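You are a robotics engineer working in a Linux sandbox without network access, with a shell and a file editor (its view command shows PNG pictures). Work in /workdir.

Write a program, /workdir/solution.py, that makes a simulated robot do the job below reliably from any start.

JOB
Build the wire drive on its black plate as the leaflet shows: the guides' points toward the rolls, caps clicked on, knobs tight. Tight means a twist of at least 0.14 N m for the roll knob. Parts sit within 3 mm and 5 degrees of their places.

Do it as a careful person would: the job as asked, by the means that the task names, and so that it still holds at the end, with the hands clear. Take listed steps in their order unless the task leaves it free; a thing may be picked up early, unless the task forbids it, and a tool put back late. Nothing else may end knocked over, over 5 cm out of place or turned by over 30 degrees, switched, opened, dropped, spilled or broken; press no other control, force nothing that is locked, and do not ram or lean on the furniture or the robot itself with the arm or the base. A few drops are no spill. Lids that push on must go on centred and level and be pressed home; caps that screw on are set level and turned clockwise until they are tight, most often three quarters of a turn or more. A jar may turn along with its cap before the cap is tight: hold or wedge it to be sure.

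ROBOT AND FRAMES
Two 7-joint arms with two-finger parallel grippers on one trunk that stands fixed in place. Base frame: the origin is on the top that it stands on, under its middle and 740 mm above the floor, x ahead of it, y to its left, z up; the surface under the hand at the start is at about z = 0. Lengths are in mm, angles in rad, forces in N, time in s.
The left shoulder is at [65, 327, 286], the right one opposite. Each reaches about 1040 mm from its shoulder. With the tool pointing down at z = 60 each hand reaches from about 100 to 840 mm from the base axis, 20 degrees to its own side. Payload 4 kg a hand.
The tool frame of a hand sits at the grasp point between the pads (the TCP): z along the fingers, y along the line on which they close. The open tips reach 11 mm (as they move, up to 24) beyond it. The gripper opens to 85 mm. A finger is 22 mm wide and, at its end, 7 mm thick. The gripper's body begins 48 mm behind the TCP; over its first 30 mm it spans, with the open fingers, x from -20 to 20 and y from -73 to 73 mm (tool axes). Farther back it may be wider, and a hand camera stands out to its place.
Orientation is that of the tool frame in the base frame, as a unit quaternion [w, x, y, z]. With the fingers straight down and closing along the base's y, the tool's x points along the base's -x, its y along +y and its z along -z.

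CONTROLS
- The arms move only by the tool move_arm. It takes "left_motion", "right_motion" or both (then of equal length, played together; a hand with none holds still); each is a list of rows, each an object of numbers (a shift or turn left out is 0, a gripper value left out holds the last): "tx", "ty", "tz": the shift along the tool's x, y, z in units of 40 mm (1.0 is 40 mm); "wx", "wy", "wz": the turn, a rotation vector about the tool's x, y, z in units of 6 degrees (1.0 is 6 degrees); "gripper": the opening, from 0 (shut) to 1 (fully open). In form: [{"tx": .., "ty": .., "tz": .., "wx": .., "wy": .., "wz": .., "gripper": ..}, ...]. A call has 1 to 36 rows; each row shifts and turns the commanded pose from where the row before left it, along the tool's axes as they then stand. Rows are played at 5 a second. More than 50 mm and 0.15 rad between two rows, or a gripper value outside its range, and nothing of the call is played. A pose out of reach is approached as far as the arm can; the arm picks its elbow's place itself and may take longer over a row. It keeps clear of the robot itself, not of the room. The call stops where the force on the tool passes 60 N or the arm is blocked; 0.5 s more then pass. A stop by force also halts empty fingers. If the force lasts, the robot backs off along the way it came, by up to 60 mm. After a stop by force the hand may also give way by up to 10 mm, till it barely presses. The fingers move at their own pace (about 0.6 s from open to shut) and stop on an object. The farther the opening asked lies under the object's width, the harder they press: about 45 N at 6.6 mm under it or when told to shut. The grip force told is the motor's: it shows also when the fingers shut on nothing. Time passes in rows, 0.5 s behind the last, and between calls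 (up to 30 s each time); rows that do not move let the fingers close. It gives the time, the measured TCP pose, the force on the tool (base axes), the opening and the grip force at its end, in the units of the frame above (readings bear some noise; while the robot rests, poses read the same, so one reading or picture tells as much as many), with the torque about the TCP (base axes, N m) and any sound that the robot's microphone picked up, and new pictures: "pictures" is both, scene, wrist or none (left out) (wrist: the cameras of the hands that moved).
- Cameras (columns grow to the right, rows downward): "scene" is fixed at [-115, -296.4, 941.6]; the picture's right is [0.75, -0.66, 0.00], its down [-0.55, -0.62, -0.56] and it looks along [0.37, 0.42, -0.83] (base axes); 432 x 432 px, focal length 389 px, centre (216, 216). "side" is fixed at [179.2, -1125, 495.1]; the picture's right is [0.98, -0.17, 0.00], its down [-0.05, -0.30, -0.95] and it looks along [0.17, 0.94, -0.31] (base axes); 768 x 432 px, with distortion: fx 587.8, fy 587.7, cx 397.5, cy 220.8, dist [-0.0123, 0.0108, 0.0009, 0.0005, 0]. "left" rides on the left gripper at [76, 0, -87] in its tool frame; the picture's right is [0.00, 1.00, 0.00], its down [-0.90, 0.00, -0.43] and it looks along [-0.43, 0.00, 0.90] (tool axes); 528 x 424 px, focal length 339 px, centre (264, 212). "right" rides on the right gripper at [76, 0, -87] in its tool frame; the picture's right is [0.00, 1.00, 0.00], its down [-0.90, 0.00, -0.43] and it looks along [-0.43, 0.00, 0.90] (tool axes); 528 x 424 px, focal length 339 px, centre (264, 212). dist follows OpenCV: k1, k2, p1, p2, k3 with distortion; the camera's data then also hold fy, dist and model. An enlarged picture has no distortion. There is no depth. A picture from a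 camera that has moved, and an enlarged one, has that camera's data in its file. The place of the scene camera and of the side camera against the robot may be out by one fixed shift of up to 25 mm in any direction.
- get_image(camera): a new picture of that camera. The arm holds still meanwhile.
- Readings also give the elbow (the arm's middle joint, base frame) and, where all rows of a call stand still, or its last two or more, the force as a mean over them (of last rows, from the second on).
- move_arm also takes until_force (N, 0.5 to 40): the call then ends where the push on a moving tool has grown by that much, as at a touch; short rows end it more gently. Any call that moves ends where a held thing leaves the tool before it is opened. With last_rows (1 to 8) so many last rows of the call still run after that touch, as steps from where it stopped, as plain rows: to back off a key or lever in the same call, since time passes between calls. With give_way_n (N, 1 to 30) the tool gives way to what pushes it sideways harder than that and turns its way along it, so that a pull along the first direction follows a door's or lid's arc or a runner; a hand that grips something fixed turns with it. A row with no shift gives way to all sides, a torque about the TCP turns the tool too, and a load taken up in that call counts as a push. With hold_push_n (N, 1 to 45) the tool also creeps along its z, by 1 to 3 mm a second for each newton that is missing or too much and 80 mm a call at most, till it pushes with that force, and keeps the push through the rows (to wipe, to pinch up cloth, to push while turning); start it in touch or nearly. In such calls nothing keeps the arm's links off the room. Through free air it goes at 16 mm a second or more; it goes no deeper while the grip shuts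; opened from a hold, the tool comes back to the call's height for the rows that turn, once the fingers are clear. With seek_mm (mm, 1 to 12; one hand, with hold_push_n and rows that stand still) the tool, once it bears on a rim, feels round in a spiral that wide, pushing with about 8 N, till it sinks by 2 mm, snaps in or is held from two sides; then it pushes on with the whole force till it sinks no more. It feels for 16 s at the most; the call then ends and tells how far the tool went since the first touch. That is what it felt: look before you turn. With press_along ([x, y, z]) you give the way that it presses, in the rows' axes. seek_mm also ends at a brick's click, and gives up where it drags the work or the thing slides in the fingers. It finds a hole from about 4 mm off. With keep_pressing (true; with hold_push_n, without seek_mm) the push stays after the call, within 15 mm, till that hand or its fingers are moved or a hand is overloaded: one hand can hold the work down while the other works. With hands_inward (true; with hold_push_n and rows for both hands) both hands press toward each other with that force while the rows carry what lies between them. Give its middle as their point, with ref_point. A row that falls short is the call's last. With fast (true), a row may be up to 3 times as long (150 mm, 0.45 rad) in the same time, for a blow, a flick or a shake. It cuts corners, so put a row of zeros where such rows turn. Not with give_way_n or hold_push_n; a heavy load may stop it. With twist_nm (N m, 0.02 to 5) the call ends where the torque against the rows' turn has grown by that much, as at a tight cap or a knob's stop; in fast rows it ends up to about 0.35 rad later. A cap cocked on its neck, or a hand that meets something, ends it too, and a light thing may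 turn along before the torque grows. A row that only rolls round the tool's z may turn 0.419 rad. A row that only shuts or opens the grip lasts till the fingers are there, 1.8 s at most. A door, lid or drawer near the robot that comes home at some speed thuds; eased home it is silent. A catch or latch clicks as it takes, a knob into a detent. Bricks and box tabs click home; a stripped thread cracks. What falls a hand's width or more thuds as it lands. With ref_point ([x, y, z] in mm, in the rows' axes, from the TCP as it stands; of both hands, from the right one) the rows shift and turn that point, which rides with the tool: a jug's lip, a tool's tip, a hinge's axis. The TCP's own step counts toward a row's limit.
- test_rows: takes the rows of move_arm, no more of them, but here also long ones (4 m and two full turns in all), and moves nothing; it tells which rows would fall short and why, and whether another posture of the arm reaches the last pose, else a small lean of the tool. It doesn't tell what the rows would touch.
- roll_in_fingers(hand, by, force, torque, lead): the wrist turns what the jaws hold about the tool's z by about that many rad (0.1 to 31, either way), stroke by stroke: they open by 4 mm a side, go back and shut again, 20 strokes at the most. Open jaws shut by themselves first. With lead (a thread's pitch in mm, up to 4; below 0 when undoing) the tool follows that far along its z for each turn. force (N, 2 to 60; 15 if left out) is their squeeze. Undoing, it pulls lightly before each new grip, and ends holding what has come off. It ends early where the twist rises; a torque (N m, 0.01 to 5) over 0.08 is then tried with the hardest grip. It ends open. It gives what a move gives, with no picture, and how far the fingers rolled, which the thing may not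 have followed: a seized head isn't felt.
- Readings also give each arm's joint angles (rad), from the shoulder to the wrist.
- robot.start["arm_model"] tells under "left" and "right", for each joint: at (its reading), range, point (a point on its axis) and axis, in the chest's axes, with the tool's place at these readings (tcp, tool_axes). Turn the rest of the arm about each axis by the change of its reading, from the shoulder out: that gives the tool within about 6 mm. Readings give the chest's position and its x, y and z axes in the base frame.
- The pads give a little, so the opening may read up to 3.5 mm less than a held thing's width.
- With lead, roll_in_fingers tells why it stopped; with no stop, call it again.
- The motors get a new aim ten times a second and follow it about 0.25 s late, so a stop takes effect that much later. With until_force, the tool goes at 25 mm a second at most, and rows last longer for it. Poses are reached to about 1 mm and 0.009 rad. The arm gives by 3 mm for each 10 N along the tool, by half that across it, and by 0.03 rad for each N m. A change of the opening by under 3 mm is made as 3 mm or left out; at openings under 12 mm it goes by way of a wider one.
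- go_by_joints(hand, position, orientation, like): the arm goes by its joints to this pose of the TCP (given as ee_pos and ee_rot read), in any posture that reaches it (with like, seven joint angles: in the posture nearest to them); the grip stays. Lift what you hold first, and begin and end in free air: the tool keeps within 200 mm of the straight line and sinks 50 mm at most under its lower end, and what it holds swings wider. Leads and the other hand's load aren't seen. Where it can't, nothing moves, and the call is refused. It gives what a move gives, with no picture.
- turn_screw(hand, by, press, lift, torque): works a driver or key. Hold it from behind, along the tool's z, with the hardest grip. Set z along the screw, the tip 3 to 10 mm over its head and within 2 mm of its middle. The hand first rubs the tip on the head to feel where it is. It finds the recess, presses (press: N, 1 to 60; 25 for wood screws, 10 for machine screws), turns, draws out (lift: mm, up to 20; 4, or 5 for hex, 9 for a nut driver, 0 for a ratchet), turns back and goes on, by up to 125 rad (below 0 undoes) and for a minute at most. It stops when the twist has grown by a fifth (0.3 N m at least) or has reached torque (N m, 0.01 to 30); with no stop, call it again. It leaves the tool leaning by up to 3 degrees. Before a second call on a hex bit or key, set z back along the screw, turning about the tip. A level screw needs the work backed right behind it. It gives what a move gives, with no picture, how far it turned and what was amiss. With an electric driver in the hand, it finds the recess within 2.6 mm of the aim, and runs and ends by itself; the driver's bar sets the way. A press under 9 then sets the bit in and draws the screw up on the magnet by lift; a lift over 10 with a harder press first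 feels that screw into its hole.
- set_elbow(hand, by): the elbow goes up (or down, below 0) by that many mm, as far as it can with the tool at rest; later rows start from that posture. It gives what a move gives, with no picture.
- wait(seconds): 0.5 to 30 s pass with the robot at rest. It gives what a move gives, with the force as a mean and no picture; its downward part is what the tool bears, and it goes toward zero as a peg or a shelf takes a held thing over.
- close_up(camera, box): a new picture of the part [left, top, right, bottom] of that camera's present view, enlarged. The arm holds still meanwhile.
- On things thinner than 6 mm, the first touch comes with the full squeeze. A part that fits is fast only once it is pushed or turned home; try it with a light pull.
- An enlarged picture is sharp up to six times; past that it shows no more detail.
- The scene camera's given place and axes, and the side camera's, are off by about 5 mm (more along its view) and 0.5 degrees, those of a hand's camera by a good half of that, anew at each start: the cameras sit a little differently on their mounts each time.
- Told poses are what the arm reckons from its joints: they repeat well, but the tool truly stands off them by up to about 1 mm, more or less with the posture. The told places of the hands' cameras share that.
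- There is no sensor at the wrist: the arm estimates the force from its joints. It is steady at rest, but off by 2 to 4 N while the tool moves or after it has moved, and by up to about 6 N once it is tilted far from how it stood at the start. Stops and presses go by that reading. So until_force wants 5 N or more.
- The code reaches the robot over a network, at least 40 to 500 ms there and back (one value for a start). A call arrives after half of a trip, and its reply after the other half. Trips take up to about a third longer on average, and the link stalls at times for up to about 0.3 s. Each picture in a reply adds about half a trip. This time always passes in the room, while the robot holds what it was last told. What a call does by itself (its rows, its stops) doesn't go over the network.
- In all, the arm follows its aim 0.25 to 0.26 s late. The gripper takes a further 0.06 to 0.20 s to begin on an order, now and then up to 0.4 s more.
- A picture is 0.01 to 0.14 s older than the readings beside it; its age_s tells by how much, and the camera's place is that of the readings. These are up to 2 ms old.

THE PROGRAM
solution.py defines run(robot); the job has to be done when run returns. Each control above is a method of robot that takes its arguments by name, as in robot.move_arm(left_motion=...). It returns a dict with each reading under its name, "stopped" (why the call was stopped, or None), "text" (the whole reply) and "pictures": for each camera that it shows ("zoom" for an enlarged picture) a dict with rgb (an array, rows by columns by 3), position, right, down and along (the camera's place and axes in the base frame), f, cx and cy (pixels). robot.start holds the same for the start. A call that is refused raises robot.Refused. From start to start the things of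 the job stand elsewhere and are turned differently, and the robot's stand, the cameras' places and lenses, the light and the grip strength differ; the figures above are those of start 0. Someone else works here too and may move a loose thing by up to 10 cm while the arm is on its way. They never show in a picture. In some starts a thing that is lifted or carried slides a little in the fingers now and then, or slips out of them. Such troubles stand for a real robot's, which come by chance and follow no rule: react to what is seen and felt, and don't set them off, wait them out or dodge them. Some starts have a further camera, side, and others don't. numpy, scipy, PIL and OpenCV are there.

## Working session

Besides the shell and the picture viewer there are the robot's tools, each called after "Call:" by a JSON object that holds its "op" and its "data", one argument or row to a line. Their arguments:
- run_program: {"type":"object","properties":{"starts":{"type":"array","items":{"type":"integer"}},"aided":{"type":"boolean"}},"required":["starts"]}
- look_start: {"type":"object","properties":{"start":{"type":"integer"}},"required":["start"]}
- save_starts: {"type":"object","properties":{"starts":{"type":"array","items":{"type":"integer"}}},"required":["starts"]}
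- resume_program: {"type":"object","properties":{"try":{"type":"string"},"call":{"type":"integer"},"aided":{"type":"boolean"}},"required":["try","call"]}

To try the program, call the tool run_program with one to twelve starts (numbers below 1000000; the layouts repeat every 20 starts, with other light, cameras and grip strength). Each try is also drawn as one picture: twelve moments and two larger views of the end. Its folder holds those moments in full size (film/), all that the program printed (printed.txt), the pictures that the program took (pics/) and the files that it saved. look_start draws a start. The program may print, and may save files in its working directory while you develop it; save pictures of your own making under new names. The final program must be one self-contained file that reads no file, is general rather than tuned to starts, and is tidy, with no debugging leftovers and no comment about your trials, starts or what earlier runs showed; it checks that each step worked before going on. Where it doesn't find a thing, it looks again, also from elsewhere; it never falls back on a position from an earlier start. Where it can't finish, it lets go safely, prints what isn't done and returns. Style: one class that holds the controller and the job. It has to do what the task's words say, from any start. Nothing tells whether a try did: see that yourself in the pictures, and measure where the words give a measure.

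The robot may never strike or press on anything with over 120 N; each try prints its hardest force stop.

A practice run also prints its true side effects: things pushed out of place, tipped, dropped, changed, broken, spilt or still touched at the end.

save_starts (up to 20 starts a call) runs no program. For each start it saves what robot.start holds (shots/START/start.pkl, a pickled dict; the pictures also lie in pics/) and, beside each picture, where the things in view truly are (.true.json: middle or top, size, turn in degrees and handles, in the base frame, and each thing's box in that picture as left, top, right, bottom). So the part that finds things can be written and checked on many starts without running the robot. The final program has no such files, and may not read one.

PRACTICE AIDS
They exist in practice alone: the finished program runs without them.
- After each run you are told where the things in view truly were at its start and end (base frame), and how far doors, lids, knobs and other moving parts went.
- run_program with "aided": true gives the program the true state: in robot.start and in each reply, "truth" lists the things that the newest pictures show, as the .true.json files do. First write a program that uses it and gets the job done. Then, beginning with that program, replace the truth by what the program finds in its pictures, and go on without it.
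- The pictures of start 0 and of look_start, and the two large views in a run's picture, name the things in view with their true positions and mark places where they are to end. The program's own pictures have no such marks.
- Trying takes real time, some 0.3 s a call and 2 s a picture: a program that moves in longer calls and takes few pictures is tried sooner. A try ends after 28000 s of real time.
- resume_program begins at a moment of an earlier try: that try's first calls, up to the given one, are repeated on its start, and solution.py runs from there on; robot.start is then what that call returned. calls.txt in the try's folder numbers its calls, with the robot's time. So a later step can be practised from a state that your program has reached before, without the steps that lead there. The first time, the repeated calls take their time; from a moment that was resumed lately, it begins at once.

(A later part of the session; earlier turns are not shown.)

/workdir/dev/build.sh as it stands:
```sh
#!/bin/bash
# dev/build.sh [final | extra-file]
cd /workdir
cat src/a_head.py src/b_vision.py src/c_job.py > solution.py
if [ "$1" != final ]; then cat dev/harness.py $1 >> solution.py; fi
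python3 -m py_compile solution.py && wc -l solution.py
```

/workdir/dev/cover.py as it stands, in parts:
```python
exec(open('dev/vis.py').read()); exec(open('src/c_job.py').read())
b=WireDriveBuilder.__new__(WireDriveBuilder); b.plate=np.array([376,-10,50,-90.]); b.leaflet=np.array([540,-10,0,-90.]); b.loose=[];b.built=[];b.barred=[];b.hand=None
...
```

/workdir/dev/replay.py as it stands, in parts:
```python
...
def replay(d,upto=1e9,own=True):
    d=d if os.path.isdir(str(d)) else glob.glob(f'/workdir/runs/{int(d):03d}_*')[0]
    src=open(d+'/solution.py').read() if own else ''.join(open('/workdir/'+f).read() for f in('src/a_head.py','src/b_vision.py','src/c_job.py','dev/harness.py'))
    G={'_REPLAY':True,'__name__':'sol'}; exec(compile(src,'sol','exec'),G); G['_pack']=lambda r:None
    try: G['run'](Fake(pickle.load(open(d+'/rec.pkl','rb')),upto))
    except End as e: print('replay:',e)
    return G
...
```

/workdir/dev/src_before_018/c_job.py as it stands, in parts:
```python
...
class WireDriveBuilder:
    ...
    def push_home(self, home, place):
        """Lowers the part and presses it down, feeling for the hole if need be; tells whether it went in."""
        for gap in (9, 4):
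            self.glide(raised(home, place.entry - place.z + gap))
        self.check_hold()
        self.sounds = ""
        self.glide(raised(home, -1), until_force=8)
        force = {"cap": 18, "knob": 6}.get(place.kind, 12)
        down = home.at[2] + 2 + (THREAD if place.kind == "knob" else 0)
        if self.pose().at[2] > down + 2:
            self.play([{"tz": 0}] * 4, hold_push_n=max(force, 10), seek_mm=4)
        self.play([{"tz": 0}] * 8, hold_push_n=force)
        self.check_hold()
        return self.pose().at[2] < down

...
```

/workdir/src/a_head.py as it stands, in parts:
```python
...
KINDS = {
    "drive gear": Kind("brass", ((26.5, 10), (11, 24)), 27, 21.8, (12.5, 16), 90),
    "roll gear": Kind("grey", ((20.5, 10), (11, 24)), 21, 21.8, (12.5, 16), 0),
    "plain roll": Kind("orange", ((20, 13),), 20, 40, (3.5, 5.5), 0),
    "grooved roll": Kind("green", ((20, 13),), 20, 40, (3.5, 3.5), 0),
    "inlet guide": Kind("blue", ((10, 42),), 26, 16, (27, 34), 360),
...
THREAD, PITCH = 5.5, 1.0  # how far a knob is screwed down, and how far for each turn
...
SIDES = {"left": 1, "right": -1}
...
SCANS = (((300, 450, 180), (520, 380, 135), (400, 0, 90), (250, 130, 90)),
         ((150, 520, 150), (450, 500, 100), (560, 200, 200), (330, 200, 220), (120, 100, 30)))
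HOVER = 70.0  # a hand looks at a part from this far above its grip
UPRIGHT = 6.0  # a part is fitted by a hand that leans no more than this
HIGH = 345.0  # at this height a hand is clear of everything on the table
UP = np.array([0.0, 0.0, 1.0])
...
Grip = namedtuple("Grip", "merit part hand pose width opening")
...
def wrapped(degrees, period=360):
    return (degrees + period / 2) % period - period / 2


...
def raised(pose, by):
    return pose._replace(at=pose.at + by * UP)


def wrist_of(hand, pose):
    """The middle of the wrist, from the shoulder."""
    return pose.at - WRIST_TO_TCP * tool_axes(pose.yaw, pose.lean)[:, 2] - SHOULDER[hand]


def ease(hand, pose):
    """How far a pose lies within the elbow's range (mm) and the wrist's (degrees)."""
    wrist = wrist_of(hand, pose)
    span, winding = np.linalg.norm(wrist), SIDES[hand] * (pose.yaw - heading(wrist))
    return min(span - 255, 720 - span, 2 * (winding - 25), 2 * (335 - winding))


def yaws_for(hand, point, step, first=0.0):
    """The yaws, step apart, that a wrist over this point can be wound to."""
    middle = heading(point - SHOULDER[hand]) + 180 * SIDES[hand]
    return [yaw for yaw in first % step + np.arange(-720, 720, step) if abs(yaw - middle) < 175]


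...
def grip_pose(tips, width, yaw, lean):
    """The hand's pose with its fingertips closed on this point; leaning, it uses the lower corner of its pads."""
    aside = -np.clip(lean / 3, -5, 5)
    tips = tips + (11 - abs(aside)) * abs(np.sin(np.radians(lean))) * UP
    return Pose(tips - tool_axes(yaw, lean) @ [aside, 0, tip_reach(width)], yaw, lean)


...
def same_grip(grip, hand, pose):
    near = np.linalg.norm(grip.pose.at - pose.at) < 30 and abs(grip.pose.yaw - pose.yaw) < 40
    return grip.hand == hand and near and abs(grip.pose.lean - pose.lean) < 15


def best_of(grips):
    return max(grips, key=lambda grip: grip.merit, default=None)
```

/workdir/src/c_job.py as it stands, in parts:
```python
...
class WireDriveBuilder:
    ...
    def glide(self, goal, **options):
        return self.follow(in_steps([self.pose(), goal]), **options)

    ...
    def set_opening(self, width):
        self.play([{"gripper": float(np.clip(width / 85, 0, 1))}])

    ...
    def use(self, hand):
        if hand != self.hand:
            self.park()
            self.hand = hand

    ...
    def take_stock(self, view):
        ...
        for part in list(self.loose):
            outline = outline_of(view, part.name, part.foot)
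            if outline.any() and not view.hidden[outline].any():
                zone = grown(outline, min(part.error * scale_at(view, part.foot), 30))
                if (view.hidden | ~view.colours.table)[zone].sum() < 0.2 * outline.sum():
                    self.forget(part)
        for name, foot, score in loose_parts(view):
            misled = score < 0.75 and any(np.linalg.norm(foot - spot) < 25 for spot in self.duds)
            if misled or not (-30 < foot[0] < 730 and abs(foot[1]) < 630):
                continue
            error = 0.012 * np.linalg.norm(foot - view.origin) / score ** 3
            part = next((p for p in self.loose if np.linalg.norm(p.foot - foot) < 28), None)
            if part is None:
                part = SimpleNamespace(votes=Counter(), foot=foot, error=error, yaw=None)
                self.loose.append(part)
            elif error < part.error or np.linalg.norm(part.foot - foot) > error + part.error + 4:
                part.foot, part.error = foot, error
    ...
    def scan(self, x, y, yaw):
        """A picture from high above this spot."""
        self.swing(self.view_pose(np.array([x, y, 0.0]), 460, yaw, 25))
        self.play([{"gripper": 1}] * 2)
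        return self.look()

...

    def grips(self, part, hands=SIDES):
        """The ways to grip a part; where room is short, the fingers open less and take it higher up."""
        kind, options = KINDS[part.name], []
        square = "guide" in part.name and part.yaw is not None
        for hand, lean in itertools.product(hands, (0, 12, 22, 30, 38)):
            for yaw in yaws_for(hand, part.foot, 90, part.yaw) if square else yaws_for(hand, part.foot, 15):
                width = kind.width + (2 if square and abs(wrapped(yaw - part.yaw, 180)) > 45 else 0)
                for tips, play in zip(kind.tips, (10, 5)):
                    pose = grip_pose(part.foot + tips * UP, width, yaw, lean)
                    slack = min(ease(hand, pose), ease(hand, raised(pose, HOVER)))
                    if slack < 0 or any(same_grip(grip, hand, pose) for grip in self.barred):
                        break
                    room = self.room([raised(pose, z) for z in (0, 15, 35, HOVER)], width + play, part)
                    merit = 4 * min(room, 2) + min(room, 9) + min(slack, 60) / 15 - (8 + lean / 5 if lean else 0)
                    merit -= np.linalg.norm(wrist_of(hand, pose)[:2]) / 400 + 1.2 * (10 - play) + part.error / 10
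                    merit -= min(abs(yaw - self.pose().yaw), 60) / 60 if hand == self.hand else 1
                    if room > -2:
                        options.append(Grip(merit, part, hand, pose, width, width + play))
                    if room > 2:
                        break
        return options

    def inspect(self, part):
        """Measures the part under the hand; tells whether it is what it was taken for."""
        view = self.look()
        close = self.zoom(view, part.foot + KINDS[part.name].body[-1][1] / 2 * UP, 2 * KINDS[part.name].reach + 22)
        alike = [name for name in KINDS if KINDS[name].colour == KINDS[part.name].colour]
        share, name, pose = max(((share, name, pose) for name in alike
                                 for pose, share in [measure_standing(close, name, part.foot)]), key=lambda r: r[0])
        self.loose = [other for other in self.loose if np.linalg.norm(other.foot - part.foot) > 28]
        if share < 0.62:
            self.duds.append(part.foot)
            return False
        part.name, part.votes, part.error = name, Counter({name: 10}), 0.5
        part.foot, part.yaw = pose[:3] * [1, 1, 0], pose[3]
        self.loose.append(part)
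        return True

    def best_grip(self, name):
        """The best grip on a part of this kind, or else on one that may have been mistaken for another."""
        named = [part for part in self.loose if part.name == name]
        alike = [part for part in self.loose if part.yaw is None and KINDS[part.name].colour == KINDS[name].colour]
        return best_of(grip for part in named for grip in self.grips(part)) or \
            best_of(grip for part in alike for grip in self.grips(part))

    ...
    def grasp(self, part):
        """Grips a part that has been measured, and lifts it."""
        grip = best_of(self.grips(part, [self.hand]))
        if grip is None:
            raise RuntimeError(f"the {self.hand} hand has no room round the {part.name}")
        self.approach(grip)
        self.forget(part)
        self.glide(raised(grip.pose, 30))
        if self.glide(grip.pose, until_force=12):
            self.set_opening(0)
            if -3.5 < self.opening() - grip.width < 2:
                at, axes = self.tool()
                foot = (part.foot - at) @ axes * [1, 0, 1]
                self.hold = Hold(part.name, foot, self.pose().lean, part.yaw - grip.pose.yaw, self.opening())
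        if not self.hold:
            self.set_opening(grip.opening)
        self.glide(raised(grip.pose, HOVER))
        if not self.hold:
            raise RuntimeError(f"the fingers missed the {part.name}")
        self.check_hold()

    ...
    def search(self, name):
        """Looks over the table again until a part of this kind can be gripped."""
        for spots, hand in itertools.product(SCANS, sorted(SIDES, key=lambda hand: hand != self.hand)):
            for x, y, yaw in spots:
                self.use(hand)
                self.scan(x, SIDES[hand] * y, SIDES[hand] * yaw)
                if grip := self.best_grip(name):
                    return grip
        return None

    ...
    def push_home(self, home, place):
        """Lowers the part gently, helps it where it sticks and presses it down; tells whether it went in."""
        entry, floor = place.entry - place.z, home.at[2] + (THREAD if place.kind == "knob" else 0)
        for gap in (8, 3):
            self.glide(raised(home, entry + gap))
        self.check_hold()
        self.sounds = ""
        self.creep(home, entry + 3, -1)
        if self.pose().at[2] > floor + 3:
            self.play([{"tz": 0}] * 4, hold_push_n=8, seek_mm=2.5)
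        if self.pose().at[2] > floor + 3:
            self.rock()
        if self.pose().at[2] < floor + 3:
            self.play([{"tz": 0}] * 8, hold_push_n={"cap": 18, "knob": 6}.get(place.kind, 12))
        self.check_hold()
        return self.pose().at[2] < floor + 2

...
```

```bash
cd /workdir; python3 - <<'E'
def sub(f,a,b,cnt=1):
    s=open(f).read(); assert s.count(a)==cnt,(f,a,s.count(a)); open(f,'w').write(s.replace(a,b))
A,B,C='src/a_head.py','src/b_vision.py','src/c_job.py'
s=open(C).read()
i,j=s.index('    def grips(self'),s.index('    def inspect(self')
s=s[:i]+'''    def grip_at(self, part, hand, yaw, lean):
        """The grip on a part from this side, or None; where room is short, it opens less and takes it higher up."""
        kind, options = KINDS[part.name], []
        lengthwise = "guide" in part.name and part.yaw is not None and abs(wrapped(yaw - part.yaw, 180)) > 45
        width = kind.width + 2 * lengthwise
        for tips, play in zip(kind.tips, (10, 5)):
            pose = grip_pose(part.foot + tips * UP, width, yaw, lean)
            slack = min(ease(hand, pose), ease(hand, raised(pose, HOVER)))
            if slack < 0 or any(same_grip(grip, hand, pose) for grip in self.barred):
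                break
            room = self.room([raised(pose, z) for z in (0, 15, 35, HOVER)], width + play, part)
            merit = 7 * min(room, 2.5) + min(room, 9) + min(slack, 60) / 15 - 1.2 * (10 - play) - part.error / 10
            merit -= np.linalg.norm(wrist_of(hand, pose)[:2]) / 400 + 8 * (lean != 0) + 3 * (lean < 0) + abs(lean) / 5
            merit -= min(abs(yaw - self.pose().yaw), 60) / 60 if hand == self.hand else 1
            if room > -2:
                options.append(Grip(merit, part, hand, pose, width, width + play))
            if room > 2.5:
                break
        return best_of(options)

    def grip_on(self, part, hands=SIDES):
        """The best grip on a part, or None; the hand leans only where it has to."""
        square, best = "guide" in part.name and part.yaw is not None, None
        for lean in LEANS:
            best = best_of([best] + [self.grip_at(part, hand, yaw, lean) for hand in hands for yaw in
                                     (yaws_for(hand, part.foot, 90, part.yaw) if square else yaws_for(hand, part.foot, 15))])
            if best and best.merit > 19:
                break
        return best

'''+s[j:]
open(C,'w').write(s)
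sub(C,'''        return best_of(grip for part in named for grip in self.grips(part)) or \\
            best_of(grip for part in alike for grip in self.grips(part))''','''        return best_of(map(self.grip_on, named)) or best_of(map(self.grip_on, alike))''')
sub(C,'grip = best_of(self.grips(part, [self.hand]))','grip = self.grip_on(part, [self.hand])')
sub(A,'return max(grips, key=','return max(filter(None, grips), key=')
sub(A,'UPRIGHT = 6.0','LEANS = (0, 12, 22, 30, 38, -12, -22, -30, -38, 46)  # the leans at which a hand may grip\nUPRIGHT = 6.0')
sub(C,'''        if self.glide(grip.pose, until_force=12):
            self.set_opening(0)
''','''        if not self.glide(grip.pose, until_force=12):
            self.barred.append(grip)
        else:
            self.set_opening(0)
''')
sub(C,'-30 < foot[0] < 730 and abs(foot[1]) < 630','-70 < foot[0] < 760 and abs(foot[1]) < 720')
sub(C,'''        for spots, hand in itertools.product(SCANS, sorted(SIDES, key=lambda hand: hand != self.hand)):
            for x, y, yaw in spots:
                self.use(hand)
                self.scan(x, SIDES[hand] * y, SIDES[hand] * yaw)
                if grip := self.best_grip(name):
                    return grip
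''','''        for _ in range(2):
            for spots, hand in itertools.product(SCANS, sorted(SIDES, key=lambda hand: hand != self.hand)):
                for x, y, yaw in spots:
                    self.use(hand)
                    self.scan(x, SIDES[hand] * y, SIDES[hand] * yaw)
                    if grip := self.best_grip(name):
                        return grip
            self.duds, self.barred = [], []
''')
sub(C,'''        entry, floor = place.entry - place.z, home.at[2] + (THREAD if place.kind == "knob" else 0)
''','''        entry, down = place.entry - place.z, home.at[2] + 4 + (THREAD if place.kind == "knob" else 0)
''')
sub(C,'self.pose().at[2] > floor + 3','self.pose().at[2] > down',2)
sub(C,'self.pose().at[2] < floor + 3','self.pose().at[2] < down')
sub(C,'self.pose().at[2] < floor + 2','self.pose().at[2] < down')
E
grep -h -A6 'CONFIRM' runs/018*/log.txt | grep 'fit_edges' | awk '{n=$4" "$5; print n, $NF}' | sort -k1,2 -k3,3n | awk '{k=$1" "$2; if (c[k]++<4) o[k]=o[k]" "$3} END {for (k in o) print k, c[k], o[k]}'; grep -c 'ROCK' runs/018*/log.txt | tr '\n' ' '; python3 dev/pushes.py . 018 x | cut -c1-180; grep -h -A1 'CLICK_ON' runs/018*/log.txt | grep '=' | awk '{print $3,$4,$5}' | sort | uniq -c;  grep -h -A8 ' ROLL 1' runs/018*/log.txt | grep ' = ' | awk '{print $NF}' | sort | tr '\n' ' '
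```

```text
roll gear 47  0.71 0.73 0.75 0.75
grooved roll 22  0.75 0.79 0.82 0.82
plain roll 22  0.72 0.81 0.88 0.90
inlet guide 11  0.82 0.83 0.85 0.88
drive gear 12  0.81 0.89 0.90 0.90
middle guide 11  0.82 0.85 0.85 0.88
outlet guide 10  0.82 0.82 0.83 0.83
runs/018_start17/log.txt:1 runs/018_start18/log.txt:0 runs/018_start20/log.txt:0 runs/018_start21/log.txt:0 runs/018_start22/log.txt:0 runs/018_start23/log.txt:0 runs/018_start24/log.txt:0 runs/018_start26/log.txt:0 runs/018_start29/log.txt:0 runs/018_start34/log.txt:0 runs/018_start35/log.txt:1 runs/018_start39/log.txt:0 s17 136 back left ge -0.8,-0.7,41.2 | 0.7,0.5,35.7 | U0.4,0.0,24.1! f2 | S-0.4,-0.3,0.1! | H-0.5,-0.3,0.1 T
s17 254 left grooved 0.2,-0.0,22.2 | 0.3,-0.7,17.3 | U-0.0,0.1,13.3! f2 | S0.5,-0.2,6.2! | H0.2,-0.9,-1.3 | H0.2,-0.9,-1.3 T
s18 75 drive gear -0.5,-0.5,40.5 | 0.2,-0.4,36.2 | U-0.5,-0.5,16.5! f-3 | S-0.5,-0.8,0.0! | H-0.4,-1.0,-0.3 T
s18 95 front left g 0.9,-0.5,43.9 | -0.2,0.1,38.7 | U-0.1,-0.1,26.5! f2 | S-1.4,-0.5,2.4! | H-1.4,-0.5,2.4 F
s18 214 back right g -0.5,-0.4,41.0 | 0.0,-0.1,35.6 | U-0.5,-0.2,5.8! f-1 | S-0.6,-0.9,-0.1! | H-0.8,-1.2,-0.1 T
s18 258 right plain  -0.5,-0.6,22.5 | 0.3,0.8,16.6 | U0.2,-0.3,13.2! f2 | S0.7,0.5,-0.4! | H0.8,0.3,-0.5 T
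s18 280 left grooved -0.4,0.1,22.5 | 1.0,0.1,16.6 | U-0.9,0.3,13.5! f3 | S1.3,0.4,-0.4! | H1.3,0.5,-0.4 T
s18 319 right groove 0.3,-0.4,22.3 | -0.6,0.3,17.1 | U0.9,-0.2,13.3! f1 | S0.2,1.0,-0.3! | H0.2,1.0,-0.4 T
s18 555 right knob -0.0,0.3,20.6 | 0.5,-0.2,14.7 | U-0.9,-0.5,11.3! f2 | S-1.4,0.4,6.0! | H-1.4,0.4,5.9 T
s21 125 back left ge -0.0,0.7,40.9 | -0.4,-0.8,36.4 | U-0.4,0.0,3.4! f-3 | S-0.1,-0.0,-0.8! | H-0.2,-0.1,-0.9 T
s21 204 right plain  0.1,0.2,22.0 | 0.3,0.3,17.0 | U-0.4,-0.0,13.3! f3 | S1.6,-0.1,-0.7! | H1.3,-0.4,-0.8 T
s21 247 right groove -0.1,0.0,22.3 | 0.3,-0.7,16.5 | U-0.1,1.1,13.2! f0 | S0.7,-0.6,-0.6! | H0.2,-0.5,-0.7 T
s22 291 outlet guide 0.1,-0.2,22.2 | 0.3,0.5,16.5 | U-0.1,-0.3,6.4! f1 | S0.3,0.1,0.2! | H0.4,0.1,0.0 T
s23 194 left plain r -0.0,0.4,22.0 | -0.3,0.1,17.2 | U0.1,-0.5,13.4! f0 | S0.9,0.2,-3.6 | H1.0,0.1,-3.7 T
s23 214 right plain  -0.3,-0.1,21.7 | -0.4,0.8,16.6 | U-0.0,-0.4,13.1! f2 | S1.3,-0.2,-0.4! | H0.9,-0.4,-0.5 T
s23 238 left grooved -0.0,-0.2,22.0 | 0.4,-0.2,17.2 | U-0.2,-0.3,13.4! f-0 | S-1.6,-0.4,-2.9 | H-1.6,-0.2,-3.0 T
s23 258 right groove -0.2,0.6,22.1 | 0.3,-0.2,16.9 | U0.3,-0.3,13.3! f1 | S-1.2,0.3,-0.7! | H-1.1,0.3,-0.7 T
s24 192 left plain r -0.8,-0.6,22.7 | 0.3,-0.5,16.7 | U-0.4,0.8,13.6! f-0 | S1.2,0.9,0.1! | H1.2,0.8,0.1 T
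s24 215 right plain  0.2,0.3,22.5 | -0.1,0.2,16.6 | U0.1,-0.5,13.1! f-1 | S0.9,1.2,-0.2! | H1.0,1.1,-0.2 T
s24 235 left grooved 0.4,-0.1,22.3 | -0.2,-0.4,17.0 | U-0.4,0.2,13.7! f0 | S1.8,-0.8,0.2! | H1.8,-0.8,0.1 T
s24 259 right groove -0.5,0.5,21.5 | 0.7,-0.1,16.9 | U-0.2,-0.4,13.4! f0 | S0.4,1.1,0.0! | H0.7,0.7,0.0 T
s24 280 inlet guide -0.1,0.2,21.7 | 0.6,-0.6,16.7 | U0.6,0.3,8.5! f-0 | S-2.3,-0.7,0.2! | H-2.2,-0.2,0.1 T
s26 102 front right  -0.6,0.3,44.2 | 0.4,-0.1,39.6 | U-0.5,0.4,15.3! f-2 | S-1.6,0.3,0.2! | H-1.7,0.3,0.1 T
s26 195 left plain r -0.5,-0.1,22.1 | 0.7,0.5,16.8 | U-0.5,-0.1,13.5! f0 | S0.3,0.2,-0.4! | H0.1,-0.1,-0.6 T
s26 215 right plain  0.8,-0.1,22.2 | -0.1,0.1,16.7 | U-0.7,-0.6,13.7! f-0 | S1.7,-0.7,-0.2! | H1.7,-0.7,-0.2 T
s26 275 right groove 0.3,-1.3,22.5 | -0.4,0.5,16.7 | U-0.2,0.3,13.4! f-1 | S0.7,-0.3,-0.1! | H0.7,-0.3,-0.2 T
s29 176 left plain r 0.4,-0.1,21.8 | -0.2,0.4,17.0 | U-0.0,-0.2,13.3! f1 | S0.2,0.8,-0.5! | H0.4,0.6,-0.5 T
s29 200 right plain  0.8,0.4,22.2 | -0.9,0.5,16.7 | U0.8,-0.6,13.6! f3 | S0.9,1.1,-0.4! | H0.9,1.0,-0.5 T
s34 182 left plain r -0.7,-0.1,22.1 | 0.8,0.3,17.4 | U-0.3,-0.7,13.5! f1 | S1.5,0.6,-0.7! | H1.5,0.5,-0.7 T
s34 222 right plain  0.1,0.1,22.1 | 0.3,0.3,16.9 | U-0.4,-0.6,13.2! f-1 | S1.6,0.4,-0.3! | H0.6,0.8,-0.4 T
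s34 242 left grooved 0.0,-0.7,22.3 | -0.0,-0.1,16.7 | U0.2,0.9,13.5! f-1 | S-1.0,-0.8,-0.2! | H-1.0,-0.6,-0.2 T
s34 389 left cap -0.5,-0.3,16.8 | -0.2,0.6,12.6 | U0.2,-0.4,8.2! f2 | S1.0,0.3,-1.0! | H0.9,0.3,-1.1 T
s34 467 left knob 0.4,0.3,20.3 | 0.1,-0.1,14.3 | U-0.4,-0.0,11.5! f-0 | S-0.4,0.3,6.0! | H-0.4,0.3,6.0 T
s35 132 front right  -0.3,-0.4,43.9 | 0.5,0.2,39.2 | U-0.1,-0.2,23.8! f2 | S-2.2,0.5,-0.2! | H-2.3,0.4,-0.2 T
s35 152 back left ge 0.9,-0.1,41.2 | -0.7,-0.3,35.9 | U-0.5,0.1,16.8! f-0 | S-0.8,0.4,-0.6 | H-0.7,0.3,-0.6 T
s35 236 left plain r 0.7,0.4,21.8 | 0.0,0.1,16.7 | U-1.0,-0.3,13.4! f-1 | S-0.4,-0.7,7.0! | H-1.1,-0.5,-0.9 | H-1.1,-0.5,-0.9 T
s35 299 right groove -0.5,-0.4,21.6 | 0.1,-0.3,16.9 | U0.4,0.9,13.9! f2 | S-0.2,0.4,0.1! | H-0.2,0.4,0.0 T
s35 480 left knob -0.4,0.2,20.1 | 0.2,-0.1,15.4 | U-0.2,-0.1,12.4! f1 | S-1.9,0.1,6.4! | H-1.9,-0.0,6.4 T
s39 66 drive gear -0.8,-0.2,41.5 | 0.6,0.3,36.3 | U-0.5,-0.1,6.6! f-2 | S-0.3,-0.1,-1.1 | H-0.4,-0.1,-1.1 T
s39 182 left plain r -0.2,-0.2,22.4 | -0.4,0.9,17.1 | U0.1,-0.8,13.4! f2 | S1.3,0.6,-0.4! | H1.3,0.6,-0.4 T
s39 202 right plain  0.1,-0.5,21.1 | -0.9,0.5,16.9 | U0.4,-0.2,13.6! f1 | S-0.1,0.1,0.2! | H-1.1,0.3,0.2 T
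s39 235 left grooved 0.3,-0.7,21.8 | 0.0,0.1,17.5 | U0.1,0.2,13.7! f-0 | S-0.9,-0.2,-0.1! | H-0.9,-0.1,-0.2 T
s39 259 right groove 0.4,0.1,21.8 | -0.5,-0.3,17.1 | U-0.2,-0.6,13.4! f2 | S0.5,0.3,0.1! | H0.6,0.2,0.1 T
43 of 187
     30 = [True snap]
5.87 5.89 5.91 5.92 5.94 5.94 5.96 5.96 5.97 5.97 5.97 5.97 5.97 5.97 5.97 5.97 5.97 5.98 5.99 6.00 
```

```bash
cd /workdir; dev/build.sh
```

```text
1393 solution.py
```

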